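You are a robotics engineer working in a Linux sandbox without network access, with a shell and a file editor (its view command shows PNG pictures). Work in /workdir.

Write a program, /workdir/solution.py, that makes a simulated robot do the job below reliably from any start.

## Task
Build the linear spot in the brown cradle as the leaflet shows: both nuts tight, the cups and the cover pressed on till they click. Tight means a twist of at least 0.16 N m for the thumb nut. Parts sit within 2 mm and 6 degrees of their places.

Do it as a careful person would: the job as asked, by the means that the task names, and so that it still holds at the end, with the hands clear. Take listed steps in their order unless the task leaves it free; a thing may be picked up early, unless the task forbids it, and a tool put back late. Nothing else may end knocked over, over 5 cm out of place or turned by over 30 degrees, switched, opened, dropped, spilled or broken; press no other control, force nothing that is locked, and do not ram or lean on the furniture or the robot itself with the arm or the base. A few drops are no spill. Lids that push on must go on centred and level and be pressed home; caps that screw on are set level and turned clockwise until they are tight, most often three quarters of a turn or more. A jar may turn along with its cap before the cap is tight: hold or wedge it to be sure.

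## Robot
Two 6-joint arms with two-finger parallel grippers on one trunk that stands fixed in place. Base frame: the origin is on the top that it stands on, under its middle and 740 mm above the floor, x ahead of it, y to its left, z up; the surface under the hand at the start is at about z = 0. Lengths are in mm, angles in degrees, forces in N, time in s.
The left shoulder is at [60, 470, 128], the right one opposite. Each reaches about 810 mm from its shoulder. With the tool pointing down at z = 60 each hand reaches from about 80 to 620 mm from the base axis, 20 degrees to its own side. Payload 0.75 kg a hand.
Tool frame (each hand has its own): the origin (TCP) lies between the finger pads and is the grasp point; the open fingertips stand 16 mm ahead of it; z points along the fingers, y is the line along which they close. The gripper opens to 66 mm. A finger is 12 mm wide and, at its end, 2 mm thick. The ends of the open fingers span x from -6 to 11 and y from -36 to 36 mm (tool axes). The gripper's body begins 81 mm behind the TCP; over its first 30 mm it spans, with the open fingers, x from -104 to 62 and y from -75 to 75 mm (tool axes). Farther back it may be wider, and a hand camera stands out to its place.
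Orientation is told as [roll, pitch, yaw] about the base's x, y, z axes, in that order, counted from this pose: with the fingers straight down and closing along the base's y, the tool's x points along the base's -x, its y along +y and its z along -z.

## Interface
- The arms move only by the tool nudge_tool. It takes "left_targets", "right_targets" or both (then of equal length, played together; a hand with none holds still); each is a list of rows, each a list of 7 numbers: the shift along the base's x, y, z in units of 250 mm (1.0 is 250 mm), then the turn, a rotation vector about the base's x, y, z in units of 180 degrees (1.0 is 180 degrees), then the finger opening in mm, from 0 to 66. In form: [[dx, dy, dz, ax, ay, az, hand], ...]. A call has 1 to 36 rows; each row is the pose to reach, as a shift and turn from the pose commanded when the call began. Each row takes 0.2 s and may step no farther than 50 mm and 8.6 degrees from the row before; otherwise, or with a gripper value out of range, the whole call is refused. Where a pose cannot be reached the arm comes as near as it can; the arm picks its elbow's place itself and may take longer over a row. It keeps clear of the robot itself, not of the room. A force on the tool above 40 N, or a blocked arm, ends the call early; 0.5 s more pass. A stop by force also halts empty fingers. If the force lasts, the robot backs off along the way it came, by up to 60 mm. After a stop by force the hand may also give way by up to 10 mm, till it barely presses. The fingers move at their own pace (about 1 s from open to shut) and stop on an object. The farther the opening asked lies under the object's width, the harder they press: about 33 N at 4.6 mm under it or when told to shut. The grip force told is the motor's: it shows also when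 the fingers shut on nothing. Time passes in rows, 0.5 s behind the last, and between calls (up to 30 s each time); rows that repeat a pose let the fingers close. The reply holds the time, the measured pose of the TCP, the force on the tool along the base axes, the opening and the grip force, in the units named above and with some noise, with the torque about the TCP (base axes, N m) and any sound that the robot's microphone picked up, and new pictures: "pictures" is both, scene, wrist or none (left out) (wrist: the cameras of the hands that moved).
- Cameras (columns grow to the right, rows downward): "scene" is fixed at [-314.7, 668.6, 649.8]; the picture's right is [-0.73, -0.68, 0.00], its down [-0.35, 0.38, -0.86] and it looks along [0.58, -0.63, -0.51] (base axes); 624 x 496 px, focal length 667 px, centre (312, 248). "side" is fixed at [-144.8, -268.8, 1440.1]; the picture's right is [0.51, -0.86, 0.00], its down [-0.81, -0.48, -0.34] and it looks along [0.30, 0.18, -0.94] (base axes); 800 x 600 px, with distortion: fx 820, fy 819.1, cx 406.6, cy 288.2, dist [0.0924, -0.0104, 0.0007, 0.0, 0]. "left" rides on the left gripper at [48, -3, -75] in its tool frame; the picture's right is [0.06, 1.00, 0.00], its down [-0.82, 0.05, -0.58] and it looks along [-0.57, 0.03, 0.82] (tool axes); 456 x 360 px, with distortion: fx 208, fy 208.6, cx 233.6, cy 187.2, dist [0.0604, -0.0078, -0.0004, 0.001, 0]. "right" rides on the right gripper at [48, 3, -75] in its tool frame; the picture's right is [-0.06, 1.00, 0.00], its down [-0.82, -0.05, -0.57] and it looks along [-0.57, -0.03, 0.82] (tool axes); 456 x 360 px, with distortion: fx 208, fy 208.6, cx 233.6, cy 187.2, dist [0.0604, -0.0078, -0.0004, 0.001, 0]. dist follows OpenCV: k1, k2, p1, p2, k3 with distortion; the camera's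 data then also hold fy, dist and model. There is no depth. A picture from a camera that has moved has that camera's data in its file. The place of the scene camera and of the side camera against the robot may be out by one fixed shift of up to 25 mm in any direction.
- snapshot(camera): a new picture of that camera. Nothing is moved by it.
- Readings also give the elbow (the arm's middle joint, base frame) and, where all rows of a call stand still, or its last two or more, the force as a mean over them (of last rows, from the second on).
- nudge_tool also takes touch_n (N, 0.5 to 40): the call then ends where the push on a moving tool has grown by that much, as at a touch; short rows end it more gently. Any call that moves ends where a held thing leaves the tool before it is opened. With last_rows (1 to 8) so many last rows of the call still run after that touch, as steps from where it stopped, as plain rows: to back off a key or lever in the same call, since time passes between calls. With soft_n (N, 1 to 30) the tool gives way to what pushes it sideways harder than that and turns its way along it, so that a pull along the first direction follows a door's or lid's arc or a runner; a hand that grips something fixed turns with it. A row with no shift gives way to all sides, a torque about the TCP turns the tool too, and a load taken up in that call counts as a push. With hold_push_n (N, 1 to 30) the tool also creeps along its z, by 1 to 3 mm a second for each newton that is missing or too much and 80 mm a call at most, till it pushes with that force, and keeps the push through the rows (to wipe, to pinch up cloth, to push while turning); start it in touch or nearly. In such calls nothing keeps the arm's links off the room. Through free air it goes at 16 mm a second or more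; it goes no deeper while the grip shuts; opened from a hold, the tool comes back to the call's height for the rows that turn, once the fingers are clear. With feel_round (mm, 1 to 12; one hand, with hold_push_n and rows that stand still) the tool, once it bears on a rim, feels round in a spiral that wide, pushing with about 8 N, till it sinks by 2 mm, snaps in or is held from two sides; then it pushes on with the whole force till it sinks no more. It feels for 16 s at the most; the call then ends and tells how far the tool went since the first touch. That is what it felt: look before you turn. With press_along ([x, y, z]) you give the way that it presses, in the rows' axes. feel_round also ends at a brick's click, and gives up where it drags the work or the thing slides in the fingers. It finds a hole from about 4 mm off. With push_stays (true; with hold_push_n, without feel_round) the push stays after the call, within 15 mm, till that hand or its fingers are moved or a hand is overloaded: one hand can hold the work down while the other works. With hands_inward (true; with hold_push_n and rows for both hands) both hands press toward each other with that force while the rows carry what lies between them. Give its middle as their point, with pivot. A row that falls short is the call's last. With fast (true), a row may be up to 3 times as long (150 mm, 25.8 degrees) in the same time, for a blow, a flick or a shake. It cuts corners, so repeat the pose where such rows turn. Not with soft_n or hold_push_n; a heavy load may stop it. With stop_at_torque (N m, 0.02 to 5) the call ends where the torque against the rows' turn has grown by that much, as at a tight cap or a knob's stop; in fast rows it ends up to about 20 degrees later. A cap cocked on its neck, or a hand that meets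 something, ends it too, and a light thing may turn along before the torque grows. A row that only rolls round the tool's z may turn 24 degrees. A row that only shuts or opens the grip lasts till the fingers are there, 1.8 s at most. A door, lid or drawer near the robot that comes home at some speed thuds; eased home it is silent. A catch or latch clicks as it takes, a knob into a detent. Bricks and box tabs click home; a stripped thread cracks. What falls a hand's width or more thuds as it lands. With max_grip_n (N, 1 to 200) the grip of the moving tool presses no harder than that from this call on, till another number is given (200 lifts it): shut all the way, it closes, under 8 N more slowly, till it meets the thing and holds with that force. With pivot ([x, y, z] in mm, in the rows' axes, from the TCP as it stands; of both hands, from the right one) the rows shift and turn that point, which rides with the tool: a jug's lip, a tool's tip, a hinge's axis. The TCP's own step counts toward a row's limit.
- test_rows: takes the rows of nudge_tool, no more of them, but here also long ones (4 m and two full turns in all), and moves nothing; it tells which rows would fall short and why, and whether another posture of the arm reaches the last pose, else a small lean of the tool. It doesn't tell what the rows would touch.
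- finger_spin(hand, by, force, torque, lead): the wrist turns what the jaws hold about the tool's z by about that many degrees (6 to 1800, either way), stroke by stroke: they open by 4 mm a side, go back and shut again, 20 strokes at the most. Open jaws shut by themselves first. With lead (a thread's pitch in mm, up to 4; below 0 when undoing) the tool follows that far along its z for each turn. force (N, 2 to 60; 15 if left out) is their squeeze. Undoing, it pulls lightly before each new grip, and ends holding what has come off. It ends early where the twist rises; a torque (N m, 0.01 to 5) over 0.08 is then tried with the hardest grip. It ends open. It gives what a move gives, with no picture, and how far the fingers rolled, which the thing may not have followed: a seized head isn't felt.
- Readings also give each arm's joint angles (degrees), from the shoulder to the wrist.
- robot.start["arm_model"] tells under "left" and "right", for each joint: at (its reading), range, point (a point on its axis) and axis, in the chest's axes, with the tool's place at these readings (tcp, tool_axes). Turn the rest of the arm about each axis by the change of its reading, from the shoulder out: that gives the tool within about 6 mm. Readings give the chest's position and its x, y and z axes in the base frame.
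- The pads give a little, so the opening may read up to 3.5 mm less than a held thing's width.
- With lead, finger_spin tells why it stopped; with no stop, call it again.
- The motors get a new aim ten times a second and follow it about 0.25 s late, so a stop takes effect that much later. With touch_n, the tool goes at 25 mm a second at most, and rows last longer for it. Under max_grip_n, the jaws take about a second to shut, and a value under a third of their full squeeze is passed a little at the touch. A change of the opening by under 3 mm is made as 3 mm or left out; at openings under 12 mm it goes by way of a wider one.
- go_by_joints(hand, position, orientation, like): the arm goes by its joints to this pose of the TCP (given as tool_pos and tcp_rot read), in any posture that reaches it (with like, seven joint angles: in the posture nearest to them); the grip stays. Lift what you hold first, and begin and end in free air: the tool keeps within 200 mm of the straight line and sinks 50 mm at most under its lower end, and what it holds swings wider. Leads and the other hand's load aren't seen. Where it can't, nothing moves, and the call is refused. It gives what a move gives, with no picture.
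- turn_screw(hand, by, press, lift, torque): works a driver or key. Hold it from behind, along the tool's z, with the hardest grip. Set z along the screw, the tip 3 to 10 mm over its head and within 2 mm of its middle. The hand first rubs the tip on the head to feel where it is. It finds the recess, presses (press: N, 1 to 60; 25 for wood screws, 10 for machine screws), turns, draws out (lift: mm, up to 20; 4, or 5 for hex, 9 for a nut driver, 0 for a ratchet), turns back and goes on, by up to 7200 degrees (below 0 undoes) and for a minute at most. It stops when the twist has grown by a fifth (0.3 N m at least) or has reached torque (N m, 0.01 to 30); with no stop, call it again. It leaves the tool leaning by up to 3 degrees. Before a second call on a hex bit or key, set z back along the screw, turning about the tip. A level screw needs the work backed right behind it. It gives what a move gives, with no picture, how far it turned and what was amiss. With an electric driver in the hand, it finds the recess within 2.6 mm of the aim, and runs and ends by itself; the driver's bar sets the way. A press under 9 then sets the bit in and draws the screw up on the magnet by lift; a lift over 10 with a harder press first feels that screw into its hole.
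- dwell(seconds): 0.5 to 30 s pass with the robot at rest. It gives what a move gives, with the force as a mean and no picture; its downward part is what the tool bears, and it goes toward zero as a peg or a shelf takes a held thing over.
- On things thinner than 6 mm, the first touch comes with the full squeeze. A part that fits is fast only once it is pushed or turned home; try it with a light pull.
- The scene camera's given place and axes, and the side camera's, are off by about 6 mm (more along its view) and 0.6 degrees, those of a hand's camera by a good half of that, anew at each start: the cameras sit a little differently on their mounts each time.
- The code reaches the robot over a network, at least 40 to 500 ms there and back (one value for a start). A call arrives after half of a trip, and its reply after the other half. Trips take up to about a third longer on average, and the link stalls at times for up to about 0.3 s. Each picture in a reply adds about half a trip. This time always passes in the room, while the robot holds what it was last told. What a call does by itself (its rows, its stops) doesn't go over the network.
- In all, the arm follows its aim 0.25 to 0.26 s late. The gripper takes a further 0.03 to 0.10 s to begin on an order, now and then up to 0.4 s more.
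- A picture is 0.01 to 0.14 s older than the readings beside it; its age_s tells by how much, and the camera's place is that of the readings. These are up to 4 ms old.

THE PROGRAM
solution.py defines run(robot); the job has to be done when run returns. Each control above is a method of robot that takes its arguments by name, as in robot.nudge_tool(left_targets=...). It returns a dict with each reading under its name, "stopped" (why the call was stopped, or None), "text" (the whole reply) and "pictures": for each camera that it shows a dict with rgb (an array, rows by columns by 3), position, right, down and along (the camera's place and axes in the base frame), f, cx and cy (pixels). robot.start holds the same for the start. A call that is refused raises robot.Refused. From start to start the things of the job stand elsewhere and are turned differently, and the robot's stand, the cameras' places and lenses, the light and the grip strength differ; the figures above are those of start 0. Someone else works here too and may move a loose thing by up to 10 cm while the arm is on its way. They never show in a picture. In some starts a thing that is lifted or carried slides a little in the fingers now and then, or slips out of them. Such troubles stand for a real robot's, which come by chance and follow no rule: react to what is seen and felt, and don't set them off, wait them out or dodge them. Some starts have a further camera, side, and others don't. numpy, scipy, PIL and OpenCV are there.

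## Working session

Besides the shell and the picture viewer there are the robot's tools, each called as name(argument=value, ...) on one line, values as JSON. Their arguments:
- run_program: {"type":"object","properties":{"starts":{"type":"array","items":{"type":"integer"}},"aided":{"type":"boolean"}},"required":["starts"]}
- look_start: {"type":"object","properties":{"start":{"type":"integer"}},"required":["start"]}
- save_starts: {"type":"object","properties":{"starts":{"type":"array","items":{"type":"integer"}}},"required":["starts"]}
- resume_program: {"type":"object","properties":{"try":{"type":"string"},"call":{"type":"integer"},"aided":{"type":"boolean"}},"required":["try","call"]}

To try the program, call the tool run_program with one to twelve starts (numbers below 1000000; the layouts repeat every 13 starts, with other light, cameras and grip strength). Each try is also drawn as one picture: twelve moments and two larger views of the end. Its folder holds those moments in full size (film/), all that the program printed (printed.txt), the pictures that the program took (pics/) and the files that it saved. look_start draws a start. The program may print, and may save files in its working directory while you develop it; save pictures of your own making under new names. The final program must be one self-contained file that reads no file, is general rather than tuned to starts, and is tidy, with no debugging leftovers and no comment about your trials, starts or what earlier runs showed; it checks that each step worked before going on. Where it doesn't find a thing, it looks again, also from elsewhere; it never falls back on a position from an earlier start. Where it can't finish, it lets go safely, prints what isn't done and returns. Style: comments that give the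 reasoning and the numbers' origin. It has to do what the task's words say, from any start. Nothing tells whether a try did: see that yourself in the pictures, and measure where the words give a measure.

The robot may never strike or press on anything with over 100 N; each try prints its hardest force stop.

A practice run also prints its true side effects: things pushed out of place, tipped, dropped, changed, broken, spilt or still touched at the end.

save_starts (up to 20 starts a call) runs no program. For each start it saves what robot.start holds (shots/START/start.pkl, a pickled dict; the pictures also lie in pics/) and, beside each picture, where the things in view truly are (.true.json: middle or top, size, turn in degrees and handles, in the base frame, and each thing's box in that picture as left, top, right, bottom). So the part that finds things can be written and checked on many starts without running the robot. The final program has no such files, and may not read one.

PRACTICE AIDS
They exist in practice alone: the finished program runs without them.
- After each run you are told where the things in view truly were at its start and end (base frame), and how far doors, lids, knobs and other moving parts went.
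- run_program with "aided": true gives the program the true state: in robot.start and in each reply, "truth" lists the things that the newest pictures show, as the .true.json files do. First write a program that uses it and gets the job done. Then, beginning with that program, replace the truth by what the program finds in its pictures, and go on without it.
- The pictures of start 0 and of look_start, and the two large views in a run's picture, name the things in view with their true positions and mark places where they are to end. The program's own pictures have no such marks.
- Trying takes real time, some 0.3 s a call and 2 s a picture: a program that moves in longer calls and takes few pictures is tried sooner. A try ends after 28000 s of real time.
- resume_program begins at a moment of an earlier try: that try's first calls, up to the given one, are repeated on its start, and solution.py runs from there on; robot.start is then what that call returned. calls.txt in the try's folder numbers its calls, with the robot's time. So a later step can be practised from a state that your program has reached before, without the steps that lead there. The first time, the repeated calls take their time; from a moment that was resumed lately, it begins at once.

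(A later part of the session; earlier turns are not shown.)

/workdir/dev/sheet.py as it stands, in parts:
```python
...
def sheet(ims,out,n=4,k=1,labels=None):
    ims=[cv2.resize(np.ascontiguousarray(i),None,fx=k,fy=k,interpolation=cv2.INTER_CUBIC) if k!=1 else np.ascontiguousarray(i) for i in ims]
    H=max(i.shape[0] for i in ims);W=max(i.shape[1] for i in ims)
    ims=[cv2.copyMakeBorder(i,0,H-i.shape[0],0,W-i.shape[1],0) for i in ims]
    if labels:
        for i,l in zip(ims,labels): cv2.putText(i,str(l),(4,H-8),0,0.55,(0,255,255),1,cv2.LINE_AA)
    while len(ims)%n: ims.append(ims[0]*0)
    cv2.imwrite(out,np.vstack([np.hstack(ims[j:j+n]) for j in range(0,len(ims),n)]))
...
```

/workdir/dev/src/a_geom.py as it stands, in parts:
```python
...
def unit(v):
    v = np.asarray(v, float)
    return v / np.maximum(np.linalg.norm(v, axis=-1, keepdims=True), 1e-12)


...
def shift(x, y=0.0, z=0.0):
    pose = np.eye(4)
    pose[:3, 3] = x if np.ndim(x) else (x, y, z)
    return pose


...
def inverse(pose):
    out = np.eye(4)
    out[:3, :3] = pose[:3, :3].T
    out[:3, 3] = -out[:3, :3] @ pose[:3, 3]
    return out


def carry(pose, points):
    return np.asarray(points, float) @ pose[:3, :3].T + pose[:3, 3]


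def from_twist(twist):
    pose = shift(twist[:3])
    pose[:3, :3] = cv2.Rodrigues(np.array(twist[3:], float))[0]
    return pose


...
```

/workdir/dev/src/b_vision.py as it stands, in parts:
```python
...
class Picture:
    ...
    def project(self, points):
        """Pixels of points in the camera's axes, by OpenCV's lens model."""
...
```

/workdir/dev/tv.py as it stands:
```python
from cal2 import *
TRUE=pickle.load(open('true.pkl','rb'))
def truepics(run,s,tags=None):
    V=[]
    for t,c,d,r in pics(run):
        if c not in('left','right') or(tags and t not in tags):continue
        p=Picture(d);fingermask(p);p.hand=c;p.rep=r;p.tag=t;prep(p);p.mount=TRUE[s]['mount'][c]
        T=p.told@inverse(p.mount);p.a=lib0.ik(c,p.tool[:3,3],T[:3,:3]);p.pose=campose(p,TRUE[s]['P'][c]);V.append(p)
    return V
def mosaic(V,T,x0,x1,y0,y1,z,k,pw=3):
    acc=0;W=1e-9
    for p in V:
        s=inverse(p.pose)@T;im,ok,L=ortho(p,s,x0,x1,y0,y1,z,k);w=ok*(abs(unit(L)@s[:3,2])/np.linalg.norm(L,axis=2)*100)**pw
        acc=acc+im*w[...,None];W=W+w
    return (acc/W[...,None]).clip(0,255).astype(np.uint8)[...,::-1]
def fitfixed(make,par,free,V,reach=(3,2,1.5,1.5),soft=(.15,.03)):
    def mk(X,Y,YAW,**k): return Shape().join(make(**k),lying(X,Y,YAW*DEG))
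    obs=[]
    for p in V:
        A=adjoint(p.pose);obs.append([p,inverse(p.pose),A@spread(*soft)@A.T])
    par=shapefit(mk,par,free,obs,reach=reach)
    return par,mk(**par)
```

```bash
cd /workdir; cat dev/src/a_geom.py dev/src/b_vision.py
```

```text
import math

import cv2
import numpy as np
from scipy.spatial.transform import Rotation

# --------------------------------------------------------------------------------------
# Rigid poses: 4 x 4 matrices in mm. A twist is (shift in mm, rotation vector in radians).
# --------------------------------------------------------------------------------------
DEG = math.pi / 180
UP = np.array([0.0, 0.0, 1.0])


def unit(v):
    v = np.asarray(v, float)
    return v / np.maximum(np.linalg.norm(v, axis=-1, keepdims=True), 1e-12)


def wrap(angle, period=2 * math.pi):
    return (angle + period / 2) % period - period / 2


def shift(x, y=0.0, z=0.0):
    pose = np.eye(4)
    pose[:3, 3] = x if np.ndim(x) else (x, y, z)
    return pose


def turn(axis, angle):
    i, j = {'x': (1, 2), 'y': (2, 0), 'z': (0, 1)}[axis]
    pose = np.eye(4)
    pose[i, i] = pose[j, j] = math.cos(angle)
    pose[j, i] = math.sin(angle)
    pose[i, j] = -pose[j, i]
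    return pose


def lying(x, y, yaw, z=0.0):
    return shift(x, y, z) @ turn('z', yaw)


def yaw_of(pose):
    return math.atan2(pose[1, 0], pose[0, 0])


def inverse(pose):
    out = np.eye(4)
    out[:3, :3] = pose[:3, :3].T
    out[:3, 3] = -out[:3, :3] @ pose[:3, 3]
    return out


def carry(pose, points):
    return np.asarray(points, float) @ pose[:3, :3].T + pose[:3, 3]


def from_twist(twist):
    pose = shift(twist[:3])
    pose[:3, :3] = cv2.Rodrigues(np.array(twist[3:], float))[0]
    return pose


def to_twist(pose):
    return np.r_[pose[:3, 3], Rotation.from_matrix(pose[:3, :3]).as_rotvec()]


def adjoint(pose):
    """Turns a twist in the pose's own axes into the same motion in the outer axes."""
    rot = pose[:3, :3]
    out = np.kron(np.eye(2), rot)
    out[:3, 3:] = np.cross(pose[:3, 3], rot.T).T
    return out


def spread(mm, degrees):
    """Covariance of a pose from its standard errors, one for all axes or one for each."""
    return np.diag(np.r_[np.broadcast_to(mm, 3), np.broadcast_to(degrees, 3) * DEG] ** 2)


# --------------------------------------------------------------------------------------
# Shapes: the edges that a part shows and the solids with which it hides others.
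# --------------------------------------------------------------------------------------
class Shape:
    """Each edge sample holds its point, its tangent, the two faces that meet there (as vectors
    across them), the radius by which the edge is rounded, and a weight."""

    def __init__(self):
        self.edges = np.zeros((0, 14))
        self.walls = []                     # upright cylinders: x, y, z0, z1, radius, weight
        self.solids = []                    # pose, half sizes, is it round

    def _add(self, points, tangents, face_a, face_b, radius, weight):
        ones = np.ones((len(points), 1))
        rows = np.hstack([points, ones * tangents, ones * face_a, ones * face_b,
                          ones * radius, ones * weight])
        self.edges = np.vstack([self.edges, rows])
        return self

    def line(self, a, b, face_a, face_b, radius=0.0, weight=1.0):
        a, b = np.array(a, float), np.array(b, float)
        length = np.linalg.norm(b - a)
        # Corners blur, so the samples keep off them; long edges need fewer per mm.
        count = max(1, int(1.9 * length ** 0.62 - 1.3))
        margin = min(0.35, 1.3 / length)
        at = margin + (1 - 2 * margin) * (np.arange(count)[:, None] + 0.5) / count
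        return self._add(a + at * (b - a), (b - a) / length, face_a, face_b, radius, weight)

    def ring(self, centre, radius, flat, wall, rounded=0.0, weight=1.0):
        """A level circle. Its flat face runs `flat` mm outward, its wall `wall` mm upward."""
        count = int(10.3 + 2.1 * radius)
        angle = (np.arange(count) + 0.5) * 2 * math.pi / count
        out = np.c_[np.cos(angle), np.sin(angle), np.zeros(count)]
        points = centre + out * (radius + np.sign(flat) * rounded) + UP * np.sign(wall) * rounded
        return self._add(points, np.cross(UP, out), out * flat, UP * wall, rounded, weight)

    def outline_of(self, x0, x1, y0, y1, z, flat, wall, rounded=0.0, weight=1.0):
        """A level rectangle, with faces as for a ring."""
        grow = np.sign(flat) * rounded
        z = z + np.sign(wall) * rounded
        corners = np.array([[x0 - grow, y0 - grow, z], [x1 + grow, y0 - grow, z],
                            [x1 + grow, y1 + grow, z], [x0 - grow, y1 + grow, z]])
        for a, b in zip(corners, np.roll(corners, -1, 0)):
            self.line(a, b, np.cross(unit(b - a), UP) * flat, UP * wall, rounded, weight)
        return self

    def solid(self, x0, x1, y0, y1, z0, z1, is_round=False):
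        low, high = np.array([x0, y0, z0], float), np.array([x1, y1, z1], float)
        self.solids.append((shift((low + high) / 2), (high - low) / 2, is_round))
        return self

    def box(self, x0, x1, y0, y1, z0, z1, rounded=0.0, top=1.0, foot=0.5, upright=0.5):
        width, height = min(x1 - x0, y1 - y0), z1 - z0
        self.outline_of(x0, x1, y0, y1, z1, -width, -height, rounded, top)
        if foot:
            self.outline_of(x0, x1, y0, y1, z0, -width, height, rounded, foot)
        if upright and height > 5:
            for x, dx in ((x0 + rounded, x1 - x0), (x1 - rounded, x0 - x1)):
                for y, dy in ((y0 + rounded, y1 - y0), (y1 - rounded, y0 - y1)):
                    self.line((x, y, z0), (x, y, z1), (dx, 0, 0), (0, dy, 0), rounded, upright)
        r = rounded
        return self.solid(x0 + r, x1 - r, y0 + r, y1 - r, z0 + r, z1 - r)

    def post(self, x, y, radius, z0, z1, rounded=0.0, top=1.0, foot=0.5, wall=1.0):
        if top:
            self.ring((x, y, z1), radius, -radius, z0 - z1, rounded, top)
        if foot:
            self.ring((x, y, z0), radius, -radius, z1 - z0, rounded, foot)
        if wall:
            self.walls.append((x, y, z0, z1, radius, wall))
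        r = radius - rounded
        return self.solid(x - r, x + r, y - r, y + r, z0 + rounded, z1 - rounded, True)

    def join(self, other, pose=np.eye(4), weight=1.0):
        """Adds another upright shape; with no weight it only hides things."""
        if weight:
            rows = other.edges.copy()
            rows[:, :12] = (rows[:, :12].reshape(-1, 3) @ pose[:3, :3].T).reshape(-1, 12)
            rows[:, :3] += pose[:3, 3]
            rows[:, 13] *= weight
            self.edges = np.vstack([self.edges, rows])
            for x, y, z0, z1, radius, wall in other.walls:
                x, y, z = carry(pose, (x, y, z0))
                self.walls.append((x, y, z, z + z1 - z0, radius, wall * weight))
        self.solids += [(pose @ at, half, is_round) for at, half, is_round in other.solids]
        return self

    def hides(self, points, eye, grow=-0.15):
        """Which points lie behind a solid, with the solids grown by so many mm."""
        hidden = np.zeros(len(points), bool)
        for pose, half, is_round in self.solids:
            start = (points - pose[:3, 3]) @ pose[:3, :3]
            way = (eye - points) @ pose[:3, :3] + 1e-9
            half = np.maximum(half + grow, 0.01)
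            near, far = (-half - start) / way, (half - start) / way
            enter, leave = np.minimum(near, far).max(1), np.maximum(near, far).min(1)
            if is_round:
                a = (way[:, :2] ** 2).sum(1)
                b = (way[:, :2] * start[:, :2]).sum(1)
                root = b * b - a * ((start[:, :2] ** 2).sum(1) - half[0] ** 2)
                root = np.sqrt(np.maximum(root, 0))
                enter, leave = np.maximum(enter, (-b - root) / a), np.minimum(leave, (root - b) / a)
            hidden |= np.maximum(enter, 0) < np.minimum(leave, 1)
        return hidden

    def facing(self, eye):
        """The edge samples for one eye: points, tangents, the way across them, how far the two
        faces run that way, and weights. Rounded edges show only where they are the outline."""
        rows = [self.edges]
        for x, y, z0, z1, radius, weight in self.walls:
            toward = math.atan2(eye[1] - y, eye[0] - x)
            graze = math.acos(min(1.0, radius / max(math.hypot(eye[0] - x, eye[1] - y), 1e-6)))
            count = max(1, int((z1 - z0) / 2.3))
            for angle in (toward + graze, toward - graze):
                out = np.array([math.cos(angle), math.sin(angle), 0.0]) * radius
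                wall = np.tile(np.r_[out + (x, y, 0), UP, -out, -out, 0.0, weight], (count, 1))
                wall[:, 2] = z0 + (z1 - z0) * (np.arange(count) + 0.5) / count
                rows.append(wall)
        rows = np.vstack(rows)
        points, tangents, radius = rows[:, :3], rows[:, 3:6], rows[:, 12]
        across = np.cross(tangents, unit(eye - points))
        weights = rows[:, 13] * (np.linalg.norm(across, axis=1) > 0.25)
        across = unit(across)
        across *= np.where((across * rows[:, 6:9]).sum(1) < 0, -1.0, 1.0)[:, None]
        runs = np.c_[(across * rows[:, 6:9]).sum(1), (across * rows[:, 9:12]).sum(1)]
        crease = runs[:, 1] < 0
        points = points - across * (radius * ~crease)[:, None]
        return points, tangents, across, runs, weights * ~(crease & (radius > 0))


# --------------------------------------------------------------------------------------
# Pictures and the fitting of shapes to them.
# --------------------------------------------------------------------------------------
class Picture:
    def __init__(self, data):
        self.rgb = np.asarray(data['rgb'], np.float32)
        self.height, self.width = self.rgb.shape[:2]
        self.focal = np.array([data['f'], data.get('fy', data['f'])], float)
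        self.centre = np.array([data['cx'], data['cy']], float) - PIXEL_MIDDLE
        self.dist = np.array(data.get('dist', np.zeros(5)), float)
        self.told = shift(np.array(data['position'], float))
        axes = np.array([data['right'], data['down'], data['along']], float).T
        self.told[:3, :3] = Rotation.from_matrix(axes).as_matrix()
        self.pose = self.told
        self.clear = np.ones((self.height, self.width), bool)

    def project(self, points):
        """Pixels of points in the camera's axes, by OpenCV's lens model."""
        flat = points[..., :2] / np.maximum(points[..., 2:], 1e-3)
        x, y = flat[..., 0], flat[..., 1]
        r2 = np.minimum(x * x + y * y, 3.5)         # the polynomial folds back beyond the corners
        k1, k2, p1, p2, k3 = self.dist
        radial = 1 + r2 * (k1 + r2 * (k2 + r2 * k3))
        bent = np.stack([x * radial + 2 * p1 * x * y + p2 * (r2 + 2 * x * x),
                         y * radial + 2 * p2 * x * y + p1 * (r2 + 2 * y * y)], -1)
        return np.where(points[..., 2:] > 5, np.clip(bent * self.focal + self.centre, -1e4, 1e4), -1e4)

    def shows(self, pixels, border=3):
        x, y = np.round(pixels[..., 0]).astype(int), np.round(pixels[..., 1]).astype(int)
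        inside = (x >= border) & (y >= border) & (x < self.width - border) & (y < self.height - border)
        return inside & self.clear[np.where(inside, y, 0), np.where(inside, x, 0)]

    def sample(self, pixels, image=None):
        image = self.rgb if image is None else image
        return cv2.remap(image, pixels.astype(np.float32), None, cv2.INTER_CUBIC,
                         borderMode=cv2.BORDER_REPLICATE)


class Marks:
    """The edge samples of a shape that a picture should show, and the edges found near them."""
    STEP = 0.5

    def __init__(self, picture, seen, shape, cover=None):
        self.picture = picture
        eye = inverse(seen)[:3, 3]
        points, tangents, across, runs, weights = shape.facing(eye)
        pixels = picture.project(carry(seen, points))
        index = np.nonzero((weights > 0) & picture.shows(pixels))[0]
        hidden = shape.hides(points[index], eye)
        if cover is not None:
            hidden |= cover.hides(points[index], eye, 1.5)
        index = index[~hidden]
        points, pixels, runs = points[index], pixels[index], runs[index]
        along = unit(picture.project(carry(seen, points + 0.1 * tangents[index])) - pixels)
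        normals = np.c_[-along[:, 1], along[:, 0]]
        gain = ((picture.project(carry(seen, points + 0.1 * across[index])) - pixels) * normals).sum(1) / 0.1
        normals *= np.where(gain < 0, -1.0, 1.0)[:, None]
        # A face seen nearly edge-on merges with its neighbour's edge: creases beside it are
        # dropped and outlines count for less.
        narrow = np.abs(runs * gain[:, None]).min(1) < 2.0
        weights = weights[index] * np.where(narrow, 0.4 * (runs[:, 1] >= 0), 1.0)
        keep = weights > 0
        self.index, self.points, self.pixels = index[keep], points[keep], pixels[keep]
        self.normals, self.weights = normals[keep], weights[keep]

    def search(self, reach):
        """Finds the colour steps within so many pixels across each sample."""
        offsets = np.arange(-reach - 1, reach + 1.01, self.STEP)
        along = np.c_[self.normals[:, 1], -self.normals[:, 0]][:, None]
        line = self.pixels[:, None] + offsets[None, :, None] * self.normals[:, None]
        profile = sum(self.picture.sample(line + k * along) for k in (-0.8, 0, 0.8)) / 3
        # Steps count against the local brightness, so that dark parts weigh like bright ones.
        step = np.linalg.norm(profile[:, 2:] - profile[:, :-2], axis=2)
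        strength = step / (profile[:, 1:-1].mean(2) + 40)
        before, here, after = step[:, :-2], step[:, 1:-1], step[:, 2:]
        peak = (here > before) & (here >= after) & self.picture.shows(line[:, 2:-2], 2)
        self.offsets = offsets[2:-2] + self.STEP * 0.5 * (before - after) / np.minimum(before - 2 * here + after, -1e-6)
        strength = strength[:, 1:-1] * peak
        self.strength = strength * (strength > 0.06)

    def match(self, seen, scale):
        """Residuals to the likeliest step of each sample, and how far to trust them."""
        moved = ((self.picture.project(carry(seen, self.points)) - self.pixels) * self.normals).sum(1)
        gaps = self.offsets - moved[:, None]
        merit = self.strength / (self.strength + 0.25) * np.exp(-0.5 * (gaps / (1.5 * scale + 0.5)) ** 2)
        rows, best = np.arange(len(gaps)), merit.argmax(1)
        gap, strength = gaps[rows, best], self.strength[rows, best]
        trust = strength ** 2 / (strength ** 2 + 0.15 ** 2) / (1 + (gap / scale) ** 2) ** 2
        return np.where(strength > 0, gap, 0.0), np.where(strength > 0, trust, 0.0)

    def slopes(self, seen):
        """Pixels across the edge for each unit of the shape's own twist."""
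        local = carry(seen, self.points)
        pull = self.normals * self.picture.focal / local[:, 2:]
        pull = np.c_[pull, -(pull * local[:, :2]).sum(1) / local[:, 2]] @ seen[:3, :3]
        return np.c_[pull, np.cross(self.points, pull)]


class Fit:
    """Fits a shape's pose to pictures. `views` are pairs of a picture and its camera's pose in
    the frame of `guess`; `doubt` is the guess's covariance; `cover` (in that frame) hides."""
    PIXEL_ERROR = 0.5       # per sample; neighbours err together, so above the bare noise

    def __init__(self, views, shape, guess, doubt, reaches=(5, 2.5, 1.5), cover=None):
        prior = np.linalg.inv(doubt)
        self.pose, self.info = guess, np.zeros((6, 6))
        self.count = self.score = 0.0
        for reach in reaches:
            hide = None if cover is None else Shape().join(cover, inverse(self.pose), 0)
            marks = [(Marks(picture, inverse(camera) @ self.pose, shape, hide), inverse(camera))
                     for picture, camera in views]
            marks = [(mark, eye) for mark, eye in marks if len(mark.points)]
            if not marks:
                break
            for mark, _ in marks:
                mark.search(reach + 1)
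            for scale in np.geomspace(reach * 0.7, max(0.6, reach * 0.3), 5):
                self.info, push, found = np.zeros((6, 6)), np.zeros(6), 0.0
                for mark, eye in marks:
                    gap, trust = mark.match(eye @ self.pose, scale)
                    slopes = mark.slopes(eye @ self.pose)
                    weighted = slopes.T * (trust * mark.weights / self.PIXEL_ERROR ** 2)
                    self.info += weighted @ slopes
                    push += weighted @ gap
                    found += mark.weights @ ((np.abs(gap) < 0.9) & (trust > 0.03))
                push -= prior @ to_twist(inverse(guess) @ self.pose)
                self.pose = self.pose @ from_twist(np.linalg.solve(self.info + prior, push))
            self.count = sum(mark.weights.sum() for mark, _ in marks)
            self.score = found / self.count
        self.doubt = np.linalg.inv(self.info + prior)
```

```bash
cd /workdir/dev && cat cal1.py cal2.py fitcradle.py e4.py
```

```text
from dv import *
from fitcradle import cradle
import copy
def fingermask(pic):
    g=cv2.GaussianBlur(pic.rgb,(0,0),1)
    dark=(g.max(2)<75)&(g.max(2)-g.min(2)<14)
    reg=np.zeros(dark.shape,np.uint8)
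    cv2.fillPoly(reg,[np.array([(0,165),(165,120),(200,160),(130,360),(0,360)]),np.array([(456,165),(305,120),(275,160),(335,360),(456,360)])],1)
    pic.clear=cv2.dilate(cv2.morphologyEx((dark&(reg>0)).astype(np.uint8),cv2.MORPH_OPEN,np.ones((3,3))),np.ones((7,7)))==0
def brown(pic):
    g=cv2.GaussianBlur(pic.rgb,(0,0),.8)+5
    m=np.clip((np.log(g[...,0]/g[...,1])-.12)/.15,0,1)*np.clip((g[...,1]/g[...,2]-.9)*10,0,1)*(g[...,1]/g[...,2]<1.9)
    return m.astype(np.float32)
def coarse(pic,seen,sh,R=45):
    m=brown(pic);q=copy.copy(pic);q.rgb=np.repeat(cv2.GaussianBlur(m,(0,0),1.)[...,None],3,2)*200
    gx,gy=np.meshgrid(np.arange(-157,158,6.),np.arange(-52,63,4.));G=np.c_[gx.ravel(),gy.ravel(),np.full(gx.size,8)]
    ins=(abs(G[:,0])<145)&(G[:,1]>-40)&(G[:,1]<50)
    best=[]
    for yaw in np.arange(-9,10,3):
      for dx in np.arange(-R,R+1,5):
        T=np.array([seen@lying(dx,dy,yaw*DEG) for dy in np.arange(-R,R+1,5)])
        px=pic.project(np.einsum('nij,pj->npi',T[:,:3,:3],G)+T[:,None,:3,3]);ok=pic.shows(px)
        v=m[np.where(ok,px[...,1],0).astype(int),np.where(ok,px[...,0],0).astype(int)]
        sc=(((v-.5)*np.where(ins,1,-1))*ok).sum(1);best.append((sc.max(),T[sc.argmax()]))
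    seen=max(best,key=lambda x:x[0])[1]
    plate=Shape().box(-145,145,-40,50,0,8,foot=1)
    seen=Fit([(q,np.eye(4))],plate,seen,spread(15,4),(14,8,4)).pose
    return Fit([(pic,np.eye(4))],sh,seen,spread(15,4),(6,4,2.5,1.5))
def load(run):
    V=[]
    for t,c,p,r in pics(run):
        if t in('cal',):
            pic=Picture(p);fingermask(pic);pic.hand=c;pic.rep={k:v for k,v in r.items() if k not in('pictures','text','truth')};V.append(pic)
    return V
if __name__=='__main__':
    par=pickle.load(open('cr.pkl','rb'));par.update(W=40,W1=50);sh=cradle(**par)
    out={}
    for s,C in((0,lying(335,-18,90*DEG)),(5,lying(335,-40,90*DEG)),(7,lying(335,0,90*DEG))):
        V=load(f'../runs/006_start{s}')
        d=pickle.load(open(f'../shots/{s}/start.pkl','rb'))
        F=[coarse(p,inverse(p.pose)@C,sh) for p in V]
        print(s,[round(f.score,2) for f in F])
        out[s]=[(p,f) for p,f in zip(V,F)]
        print(np.round(np.median([to_twist(p.pose@f.pose)*[1,1,1,57.3,57.3,57.3] for p,f in out[s]],0),1))
    pickle.dump({s:[f.pose for p,f in v] for s,v in out.items()},open('cal1.pkl','wb'))
from cal1 import *
from scipy.optimize import least_squares
np.set_printoptions(suppress=True,linewidth=170,precision=2)
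SH={'left':np.array([60,470,128.]),'right':np.array([60,-470,128.])}
def frames(h,a,extra=None):
    T=shift(SH[h]);F=[]
    links=[('z',(0,0,0)),('y',(0,0,0)),('y',(59.55,0,300)),('z',(0,0,200)),('y',(0,0,100)),('z',(0,0,104.7))]
    # elbow angle a2 is relative to a1 frame
    for j,(ax,off) in enumerate(links):
        T=T@shift(np.array(off,float))
        if extra is not None:T=T@extra[j]
        T=T@turn(ax,a[j]);F.append(T)
    return F,T@shift(0,0,95.05)
MASS=[(0.8,1,(20,0,205)),(.32,2,(0,0,105)),(.41,3,(0,0,51)),(.115,4,(0,0,47)),(.65,5,(-10,0,-20))]
def grav(h,a):
    F,_=frames(h,a);tau=np.zeros(6)
    for j in range(6):
        ax=F[j][:3,2 if j in(0,3,5) else 1]
        for m,k,c in MASS:
            if k>=j:tau[j]+=np.cross((carry(F[k],c)-F[j][:3,3])/1000,[0,0,-9.81*m])@ax
    return tau
def prep(p,prev=None):
    h=p.hand;r=p.rep
    tool=shift(np.array(r[h+'_tool_pos']));tool[:3,:3]=lib0.rpy(*r[h+'_tcp_rot'])
    p.tool=tool
def nominal(V):
    M={}
    for h in('left','right'):
        X=[inverse(p.tool)@p.told for p in V if p.hand==h]
        M[h]=X[0]@from_twist(np.mean([to_twist(inverse(X[0])@x) for x in X],0))
        M[h][:3,3]=(48,-3 if h=='left' else 3,-75)
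        #print(h,M[h][:3,3],np.std([to_twist(inverse(M[h])@x) for x in X],0)*[1,1,1,57,57,57])
    return M
def setup(run):
    V=load(run)
    for p in V:prep(p)
    M=nominal(V);prev={}
    for p in V:
        t=p.told@inverse(M[p.hand]);t[:3,3]=p.tool[:3,3];p.a=lib0.ik(p.hand,t[:3,3],t[:3,:3]);p.tau=grav(p.hand,p.a);p.mount=M[p.hand]
        p.dirn=np.sign(p.a-prev.get(p.hand,p.a));prev[p.hand]=p.a
    return V
GROUPS={'off':6,'mount':6,'comp':6,'back':6,'dirn':6,'scale':6,'base':6,'len':4,'sin':12,'cos':12}
def campose(p,P):
    a=p.a+DEG*P['off']
    if 'comp' in P:a=a+DEG*P['comp']*p.tau
    if 'back' in P:a=a+DEG*P['back']*np.tanh(p.tau/.05)
    if 'dirn' in P:a=a+DEG*P['dirn']*p.dirn
    if 'scale' in P:a=a+DEG*P['scale']*p.a
    if 'sin' in P:a=a+DEG*(P['sin'][:6]*np.sin(p.a)+P['sin'][6:]*np.cos(p.a))
    if 'cos' in P:a=a+DEG*(P['cos'][:6]*np.sin(2*p.a)+P['cos'][6:]*np.cos(2*p.a))
    ex=[np.eye(4)]*6
    if 'base' in P:ex[0]=from_twist(P['base']*[1,1,1,DEG,DEG,DEG])
    if 'len' in P:ex[2]=shift(0,P['len'][2],P['len'][0]);ex[4]=shift(P['len'][3],0,P['len'][1])
    return frames(p.hand,a,ex)[1]@shift(P['mount'][:3])@p.mount@from_twist(np.r_[0,0,0,P['mount'][3:]*DEG])
SD={'off':3,'mount':np.array([4,4,4,.5,.5,.5]),'comp':2,'back':1,'dirn':1,'scale':2,'base':np.array([3,3,3,.5,.5,.5]),'len':3,'sin':1,'cos':1}
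def solve(V,groups,C0,q=(.3,.1),x0=None):
    n=sum(GROUPS[g] for g in groups)
    def un(x):
        out={}
        for k,h in enumerate(('left','right')):
            i=3+k*n;out[h]={}
            for g in groups:out[h][g]=x[i:i+GROUPS[g]];i+=GROUPS[g]
        return lying(x[0],x[1],x[2]*DEG),out
    W=[]
    for p in V:
        A=adjoint(inverse(p.seen)@inverse(p.mount))
        W.append(np.linalg.inv(np.linalg.cholesky(np.linalg.inv(p.info+np.eye(6)*1e-4)+A@spread(*q)@A.T)))
    sd=np.concatenate([np.broadcast_to(SD[g],GROUPS[g]) for g in groups]*2)
    def err(x):
        C,P=un(x);return [to_twist(inverse(p.seen)@inverse(campose(p,P[p.hand]))@C) for p in V]
    def res(x):
        r=np.array([w@e for w,e in zip(W,err(x))]);nn=(r**2).sum(1,keepdims=True)
        return np.r_[(r*np.sqrt(np.log1p(nn/20)*20/nn)).ravel(),x[3:]/sd]
    s=least_squares(res,np.r_[C0,np.zeros(2*n)],x_scale='jac',max_nfev=25)
    C,P=un(s.x);E=np.array([adjoint(p.mount@p.seen)@e for p,e in zip(V,err(s.x))])*[1,1,1,57.3,57.3,57.3]
    return C,P,s.cost*2/len(V),E,un(np.sqrt(np.diag(np.linalg.inv(s.jac.T@s.jac))))[1]
if __name__=='__main__':
    par=pickle.load(open('cr.pkl','rb'));par.update(W=40,W1=50);sh=cradle(**par)
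    S=pickle.load(open('cal1.pkl','rb'));out={}
    for s,C0 in((0,(329,-6,88)),(5,(391,-54,92)),(7,(384,40,92))):
        V=setup(f'../runs/006_start{s}')
        for p,x in zip(V,S[s]):
            f=Fit([(p,np.eye(4))],sh,x,spread(15,4),(1.5,));p.seen,p.info,p.score,p.count=f.pose,f.info,f.score,f.count
        for it in range(2):
            G=[p for p in V if p.score>.8 and p.count>80]
            C,P,cost,E,sd=solve(G,['off','mount','comp'],C0,(1.5,.4))
            print(s,len(G),cost,np.median(abs(E),0))
            for p in V:
                f=Fit([(p,np.eye(4))],sh,inverse(campose(p,P[p.hand]))@C,spread(4,1),(6,4,2.5,1.5))
                if f.score>p.score-.03:p.seen,p.info,p.score,p.count=f.pose,f.info,f.score,f.count
        print(C[:2,3],yaw_of(C)/DEG,P)
        out[s]=[(p.seen,p.info,p.score,p.count) for p in V]
    pickle.dump(out,open('cal2.pkl','wb'))
from dv import *
def cradle(L=145,W=45,W1=45,H=8,r=1.2,sx=84,sl=12,sy0=21.5,sy1=27.5,ex0=115,ex1=121,el=15,sh=16,c=3,cz=3,foot=.4):
    s=Shape().box(-L,L,-W,W1,0,H,r,foot=foot,upright=0)
    def stop(half,a,b):
        t=Shape().outline_of(-half,half,a,b,sh,-5,-4)
        t.edges=t.edges[:0]
        t.line((-half,a,sh),(half,a,sh),(0,b-a,0),(0,-c,-cz))
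        t.line((-half,b,sh),(half,b,sh),(0,a-b,0),(0,0,H-sh))
        for x in(-half,half): t.line((x,a,sh),(x,b,sh),(-x,0,0),(0,0,H-sh))
        t.line((-half,a-c,sh-cz),(half,a-c,sh-cz),(0,c,cz),(0,0,H-sh+cz),weight=.3)
        t.line((-half,a-c,H),(half,a-c,H),(0,b-a,0),(0,0,sh-H),weight=.2)
        t.line((-half,b,H),(half,b,H),(0,a-b,0),(0,0,sh-H),weight=.2)
        return t.solid(-half,half,a,b,H,sh).solid(-half,half,a-c,b,H,sh-cz)
    for k in(0,1):
        for x in(-sx,sx): s.join(stop(sl,sy0,sy1),turn('z',k*math.pi)@shift(x,0,0))
        s.join(stop(el,ex0,ex1),turn('z',(k+.5)*math.pi))
    return s
if __name__=='__main__':
    P=pics('../runs/003_start0')
    # rough BA on blob centres
    from scipy.optimize import least_squares
    # cradle frame: x = base +y, y = base -x
    ob={0:dict(s_mp=(95,84),s_pp=(408,69),s_pm=(367,146),a_mp=(154,106),a_mm=(168,145),e_m=(132,128),a_pp=(334,100),a_pm=(321,142),e_p=(364,121)),
        1:dict(s_pp=(179,33),s_pm=(311,60),e_p=(247,90),a_pp=(208,130),a_pm=(271,142),a_mp=(201,244),a_mm=(236,249),e_m=(217,257)),
        25:dict(s_mp=(80,31),s_pp=(431,67),s_mm=(116,122),s_pm=(373,142),e_m=(124,94),a_mp=(157,72),a_mm=(167,121),a_pp=(358,91),e_p=(378,117),a_pm=(332,134)),
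        26:dict(s_mp=(312,53),s_mm=(179,66),e_m=(238,100),a_mp=(273,144),a_mm=(210,149),a_pm=(230,261),a_pp=(267,260),e_p=(248,271))}
    C=lying(335,-18,90*DEG)
    def pt(k,x):
        sg=[1 if c=='p' else -1 for c in k[2:]]
        return {'s':lambda:(sg[0]*138,sg[1]*x[0]+x[-1],8),'a':lambda:(sg[0]*x[1],sg[1]*x[2],x[4]),'e':lambda:(sg[0]*x[3],0,x[4])}[k[0]]()
    pc={i:Picture(P[i][2]) for i in ob}
    def res(x):
        r=[]
        for n,(i,o) in enumerate(ob.items()):
            seen=inverse(pc[i].pose)@C@from_twist(x[5+6*n:11+6*n])
            r+=[(pc[i].project(carry(seen,pt(k,x)))-uv) for k,uv in o.items()]
        return np.concatenate(r)
    s=least_squares(res,np.r_[38,84,24,118,16,np.zeros(25)]);print(np.round(s.x[:5],1),s.x[-1],np.round(s.fun.reshape(-1,2),0).tolist())
    print(np.round(s.x[5:-1].reshape(-1,6)*[1,1,1,57.3,57.3,57.3],1))
    x=s.x
    obs=[[pc[i],inverse(pc[i].pose)@C@from_twist(s.x[5+6*n:11+6*n])] for n,i in enumerate(ob)]
    par=dict(L=145,W=x[0]+7-x[-1],W1=x[0]+7+x[-1],H=8,r=1.2,sx=x[1],sl=12,sy0=x[2]-3,sy1=x[2]+3,ex0=x[3]-3,ex1=x[3]+3,el=15,sh=x[4],c=2,cz=3)
    par=shapefit(cradle,par,['W','W1','sx','sl','sy0','sy1','ex0','ex1','el','sh'],obs,reach=(4,3,2.5,1.5,1.5))
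    pickle.dump(par,open('cr.pkl','wb'))
    sheet([draw(p,s,cradle(**par),3,8) for p,s in obs[:3:2]],'v/a.png',1)
def run(robot):
    b=Bot(robot); rng=np.random.default_rng(int(abs(robot.start['left_tool_pos'][0]*10)))
    PARK={'left':[300,420,230],'right':[300,-420,230]}
    for h in PARK: b.move(h,PARK[h],toolR(0))
    for h,sg in (('left',1),('right',-1)):
        b.move(h,[400,sg*200,230],toolR(0,45))
        for g in (66,45,30,20,10,0,66):
            b.move(h,g=g,hold=3,pictures='wrist',tag='finger')
        n=0
        while n<36:
            c=np.array([340,-10+rng.uniform(-60,60)+sg*30,10.])
            near=n%2==0
            p=np.array([rng.uniform(230,420),sg*rng.uniform(-60,200),rng.uniform(85,170)]) if near else np.array([rng.uniform(150,450),sg*rng.uniform(0,420),rng.uniform(100,260)])
            yaw=-sg*rng.uniform(-50,130)
            R=toolR(yaw,rng.uniform(-15,35),rng.uniform(-15,15))
            if reach(h,p,R)>596: continue
            v=R.T@(c-(p+R@CAMP)); fw=np.degrees(np.arctan2(-v[0],v[2])); sd=np.degrees(np.arctan2(v[1],np.hypot(v[0],v[2])))
            if not(0<fw<28 and abs(sd)<22 or 0<fw<50 and abs(sd)<8): continue
            a=ik(h,p,R)
            if abs(a[5])>2.6 or abs(a[3])>1.2 or a[4]>2.1: continue
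            r=b.move(h,p,R,hold=2,pictures='wrist',tag='cal');n+=1
            if any('reach' in k for k in r): print('reach',p)
        b.move(h,PARK[h],toolR(0))
    b.snap('scene','scene')
    b.save()
```

View /workdir/start0/pics/000_scene.png

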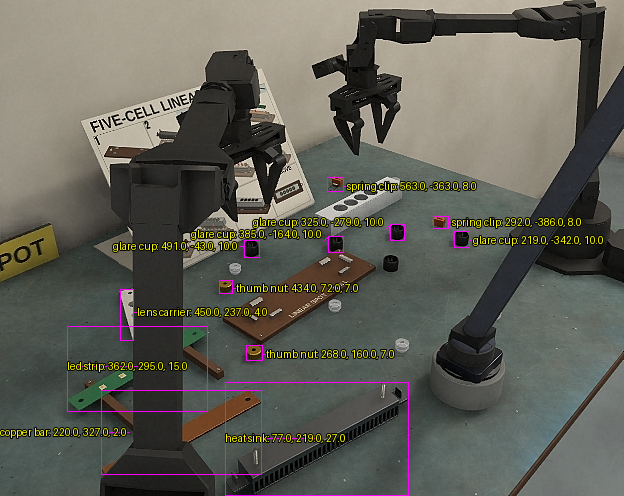

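View /workdir/start0/pics/000_side.png

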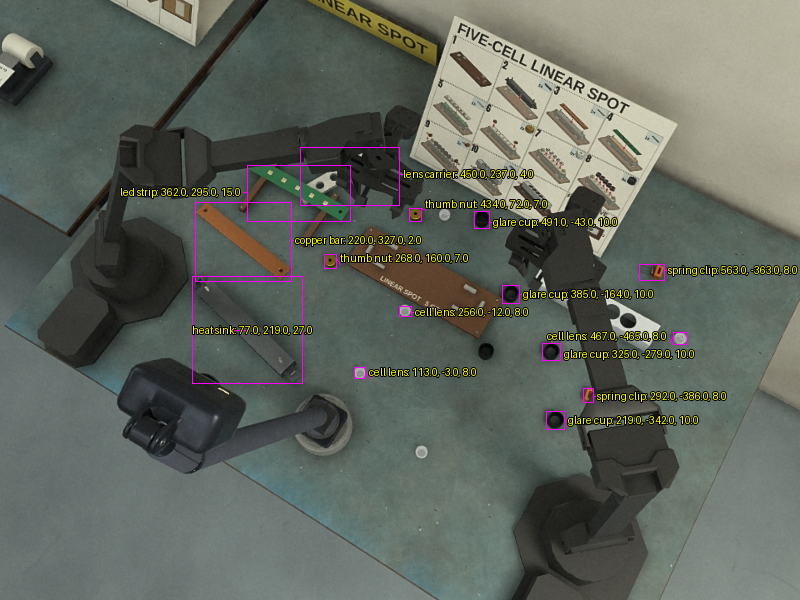

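```bash
cd /workdir/dev && cat > t.py <<'E'
from tv import *
V=[p for p in truepics('../runs/006_start0',0,('finger',)) if p.hand=='right']
print([p.rep['right_grip_width'] for p in V]);print(TRUE[0]['P'],TRUE[0]['mount'])
sheet([(255*(p.rgb[...,::-1]/255)**.5).astype(np.uint8) for p in V[:6]],'v/a.png',3,1.4)
E
OMP_NUM_THREADS=1 python t.py
```

```text
[66.0, 44.9, 30.0, 20.1, 9.9, 0.0, 66.0]
{'left': {'off': array([ 1.05,  0.22, -0.29, -3.85,  0.07, -2.29]), 'mount': array([ 3.4 , -2.97, -1.24,  0.42, -0.07, -0.08]), 'base': array([ 0.14,  1.  , -0.04, -0.22, -0.03,  0.03])}, 'right': {'off': array([ 0.13,  0.1 , -0.45, -1.07,  1.23,  1.79]), 'mount': array([-2.9 , -0.96,  4.74,  0.07, -0.09,  0.01]), 'base': array([ 0.05, -0.92, -0.96, -0.04,  0.08,  0.  ])}} {'left': array([[  0.06,  -0.82,  -0.57,  48.  ],
       [  1.  ,   0.05,   0.04,  -3.  ],
       [ -0.  ,  -0.58,   0.82, -75.  ],
       [  0.  ,   0.  ,   0.  ,   1.  ]]), 'right': array([[ -0.06,  -0.82,  -0.57,  48.  ],
       [  1.  ,  -0.05,  -0.03,   3.  ],
       [ -0.  ,  -0.57,   0.82, -75.  ],
       [  0.  ,   0.  ,   0.  ,   1.  ]])}
```

View /workdir/dev/v/a.png

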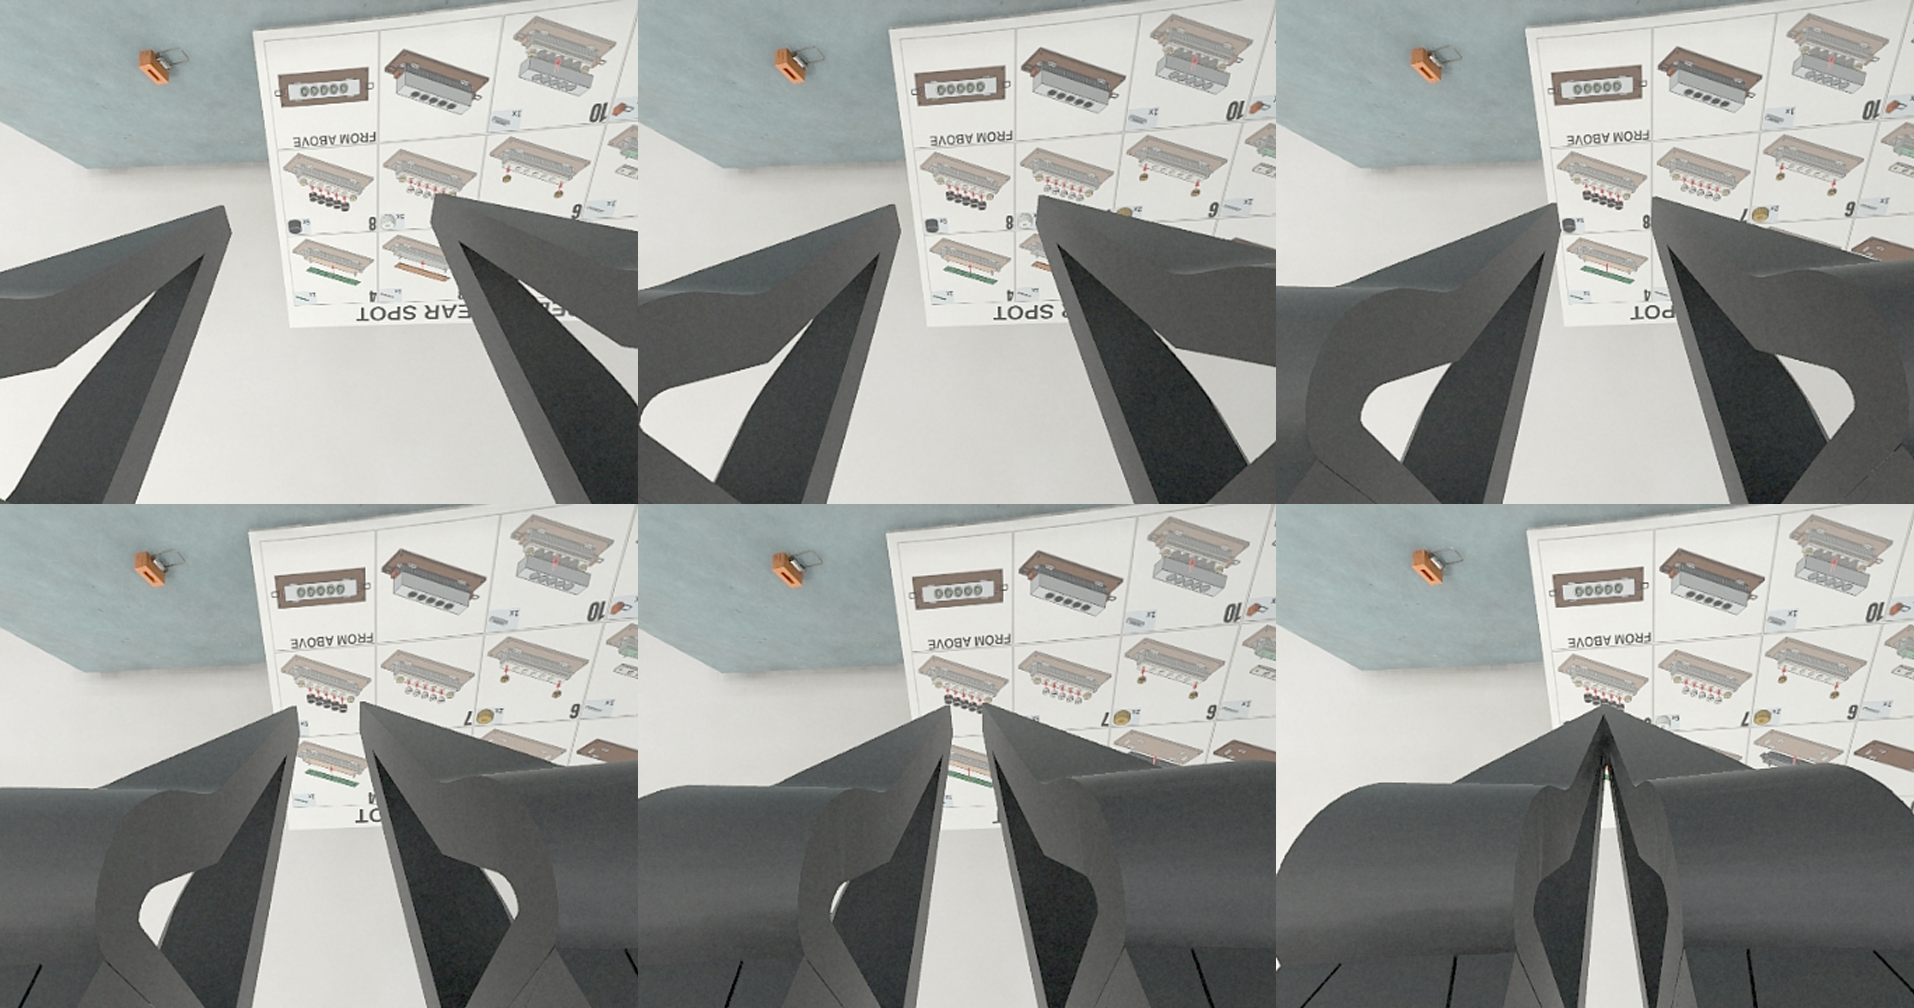

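```bash
cd /workdir/dev && cat > fitfinger.py <<'E'
from tv import *
V=[]
for s in(0,5,7):
    for p in truepics(f'../runs/006_start{s}',s,('finger',)):
        P=TRUE[s]['P'][p.hand];p.M=shift(P['mount'][:3])@p.mount@from_twist(np.r_[0,0,0,P['mount'][3:]*DEG]);p.w=p.rep[p.hand+'_grip_width'];p.s=s;V.append(p)
def back(p,uv):
    n=cv2.undistortPoints(np.array([[uv]],float),np.array([[p.focal[0],0,p.centre[0]],[0,p.focal[1],p.centre[1]],[0,0,1]]),p.dist)[0,0];return p.M[:3,:3]@np.r_[n,1]
R=[p for p in V if p.s==0 and p.hand=='right']
def online(obs,x0,zs,sg=-1):
    def res(x):
        r=[]
        for i,uv in obs:
            p=R[i];d=back(p,(np.array(uv)+.5)/1.4-.5);a=np.array([x[0],sg*(p.w/2+x[1]),zs[0]]);b=np.array([x[2],sg*(p.w/2+x[3]),zs[1]])
            r.append(unit(np.cross(d,b-a))@(a-p.M[:3,3]))
        return r
    s=least_squares(res,x0);print(s.x,s.fun);return s.x
def point(obs,sg=-1):
    def res(x):
        return np.concatenate([R[i].project(carry(inverse(R[i].M),np.array([x[0],sg*(R[i].w/2+x[1]),x[2]])))-((np.array(uv)+.5)/1.4-.5) for i,uv in obs])
    s=least_squares(res,[6,0,10]);print(s.x,abs(s.fun).max())
point([(0,(219,205)),(1,(251,204)),(2,(274,204)),(3,(290,202))])
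point([(0,(231,233)),(1,(262,231)),(2,(283,230)),(3,(299,229))])
point([(0,(204,254)),(1,(242,253)),(2,(268,252)),(3,(286,251))])
online([(0,(219,205)),(1,(251,204)),(2,(274,204)),(3,(290,202)),(0,(0,272)),(1,(0,290)),(2,(88,286)),(3,(105,283)),(5,(178,280))],[6,2,20,20],(16,-40))
online([(0,(231,233)),(1,(262,231)),(2,(283,230)),(3,(299,229)),(0,(135,504)),(1,(188,504)),(2,(226,504)),(3,(254,504)),(4,(283,504))],[-6,0,-20,0],(16,-40))
E
OMP_NUM_THREADS=1 python fitfinger.py
```

```text
[ 7.48  2.2  17.79] 0.7380482191371414
[-1.81  0.33 16.56] 0.5903124054313196
[ 1.59  1.97 -1.85] 0.5154486086717327
[ 8.76  0.14 21.16 20.22] [-0.03 -0.03  0.17 -0.15 -0.01 -0.4   0.93 -0.24 -0.24]
[ -2.12   0.42 -19.96   4.77] [ 0.06  0.01 -0.27  0.19  0.26 -0.14 -0.37 -0.04  0.3 ]
```

```bash
cd /workdir/dev && cat > t.py <<'E'
from tv import *
V=[]
for s in(0,5,7):
    for p in truepics(f'../runs/006_start{s}',s,('finger',)):
        P=TRUE[s]['P'][p.hand];p.M=shift(P['mount'][:3])@p.mount@from_twist(np.r_[0,0,0,P['mount'][3:]*DEG]);p.w=p.rep[p.hand+'_grip_width'];p.s=s;V.append(p)
BLADE=np.array([(7.3,2.2,17.3),(7.3,.2,17.3),(-2.3,.2,16.5),(-20,4.7,-40),(-26,6.3,-60),(25,8,-50),(21,21,-40)])
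KN=np.array([(21.5,12,-36),(21.5,40,-36),(24,45,-45),(25,8,-50),(25,45,-58),(0,8,-60)])
ims=[]
for p in V:
    if round(p.w) not in(66,30,20) or p is V[6]:continue
    im=(255*(p.rgb[...,::-1]/255)**.5).astype(np.uint8).copy()
    for sg in(1,-1):
        for B in(BLADE,KN):
            Q=(B+[0,p.w/2,0])*[1,sg,1];t=np.linspace(0,1,12)[:,None,None,None];Q=(Q[:,None]*t+Q[None]*(1-t)).reshape(-1,3)
            L=carry(inverse(p.M),Q);L=L[L[:,2]>5.1];cv2.polylines(im,[cv2.convexHull(np.round(p.project(L)).astype(np.int32))],True,(0,0,255))
    ims.append(im[110:])
sheet(ims[:20],'v/a.png',4,1)
E
OMP_NUM_THREADS=1 python t.py
```

```text
(no output)
```

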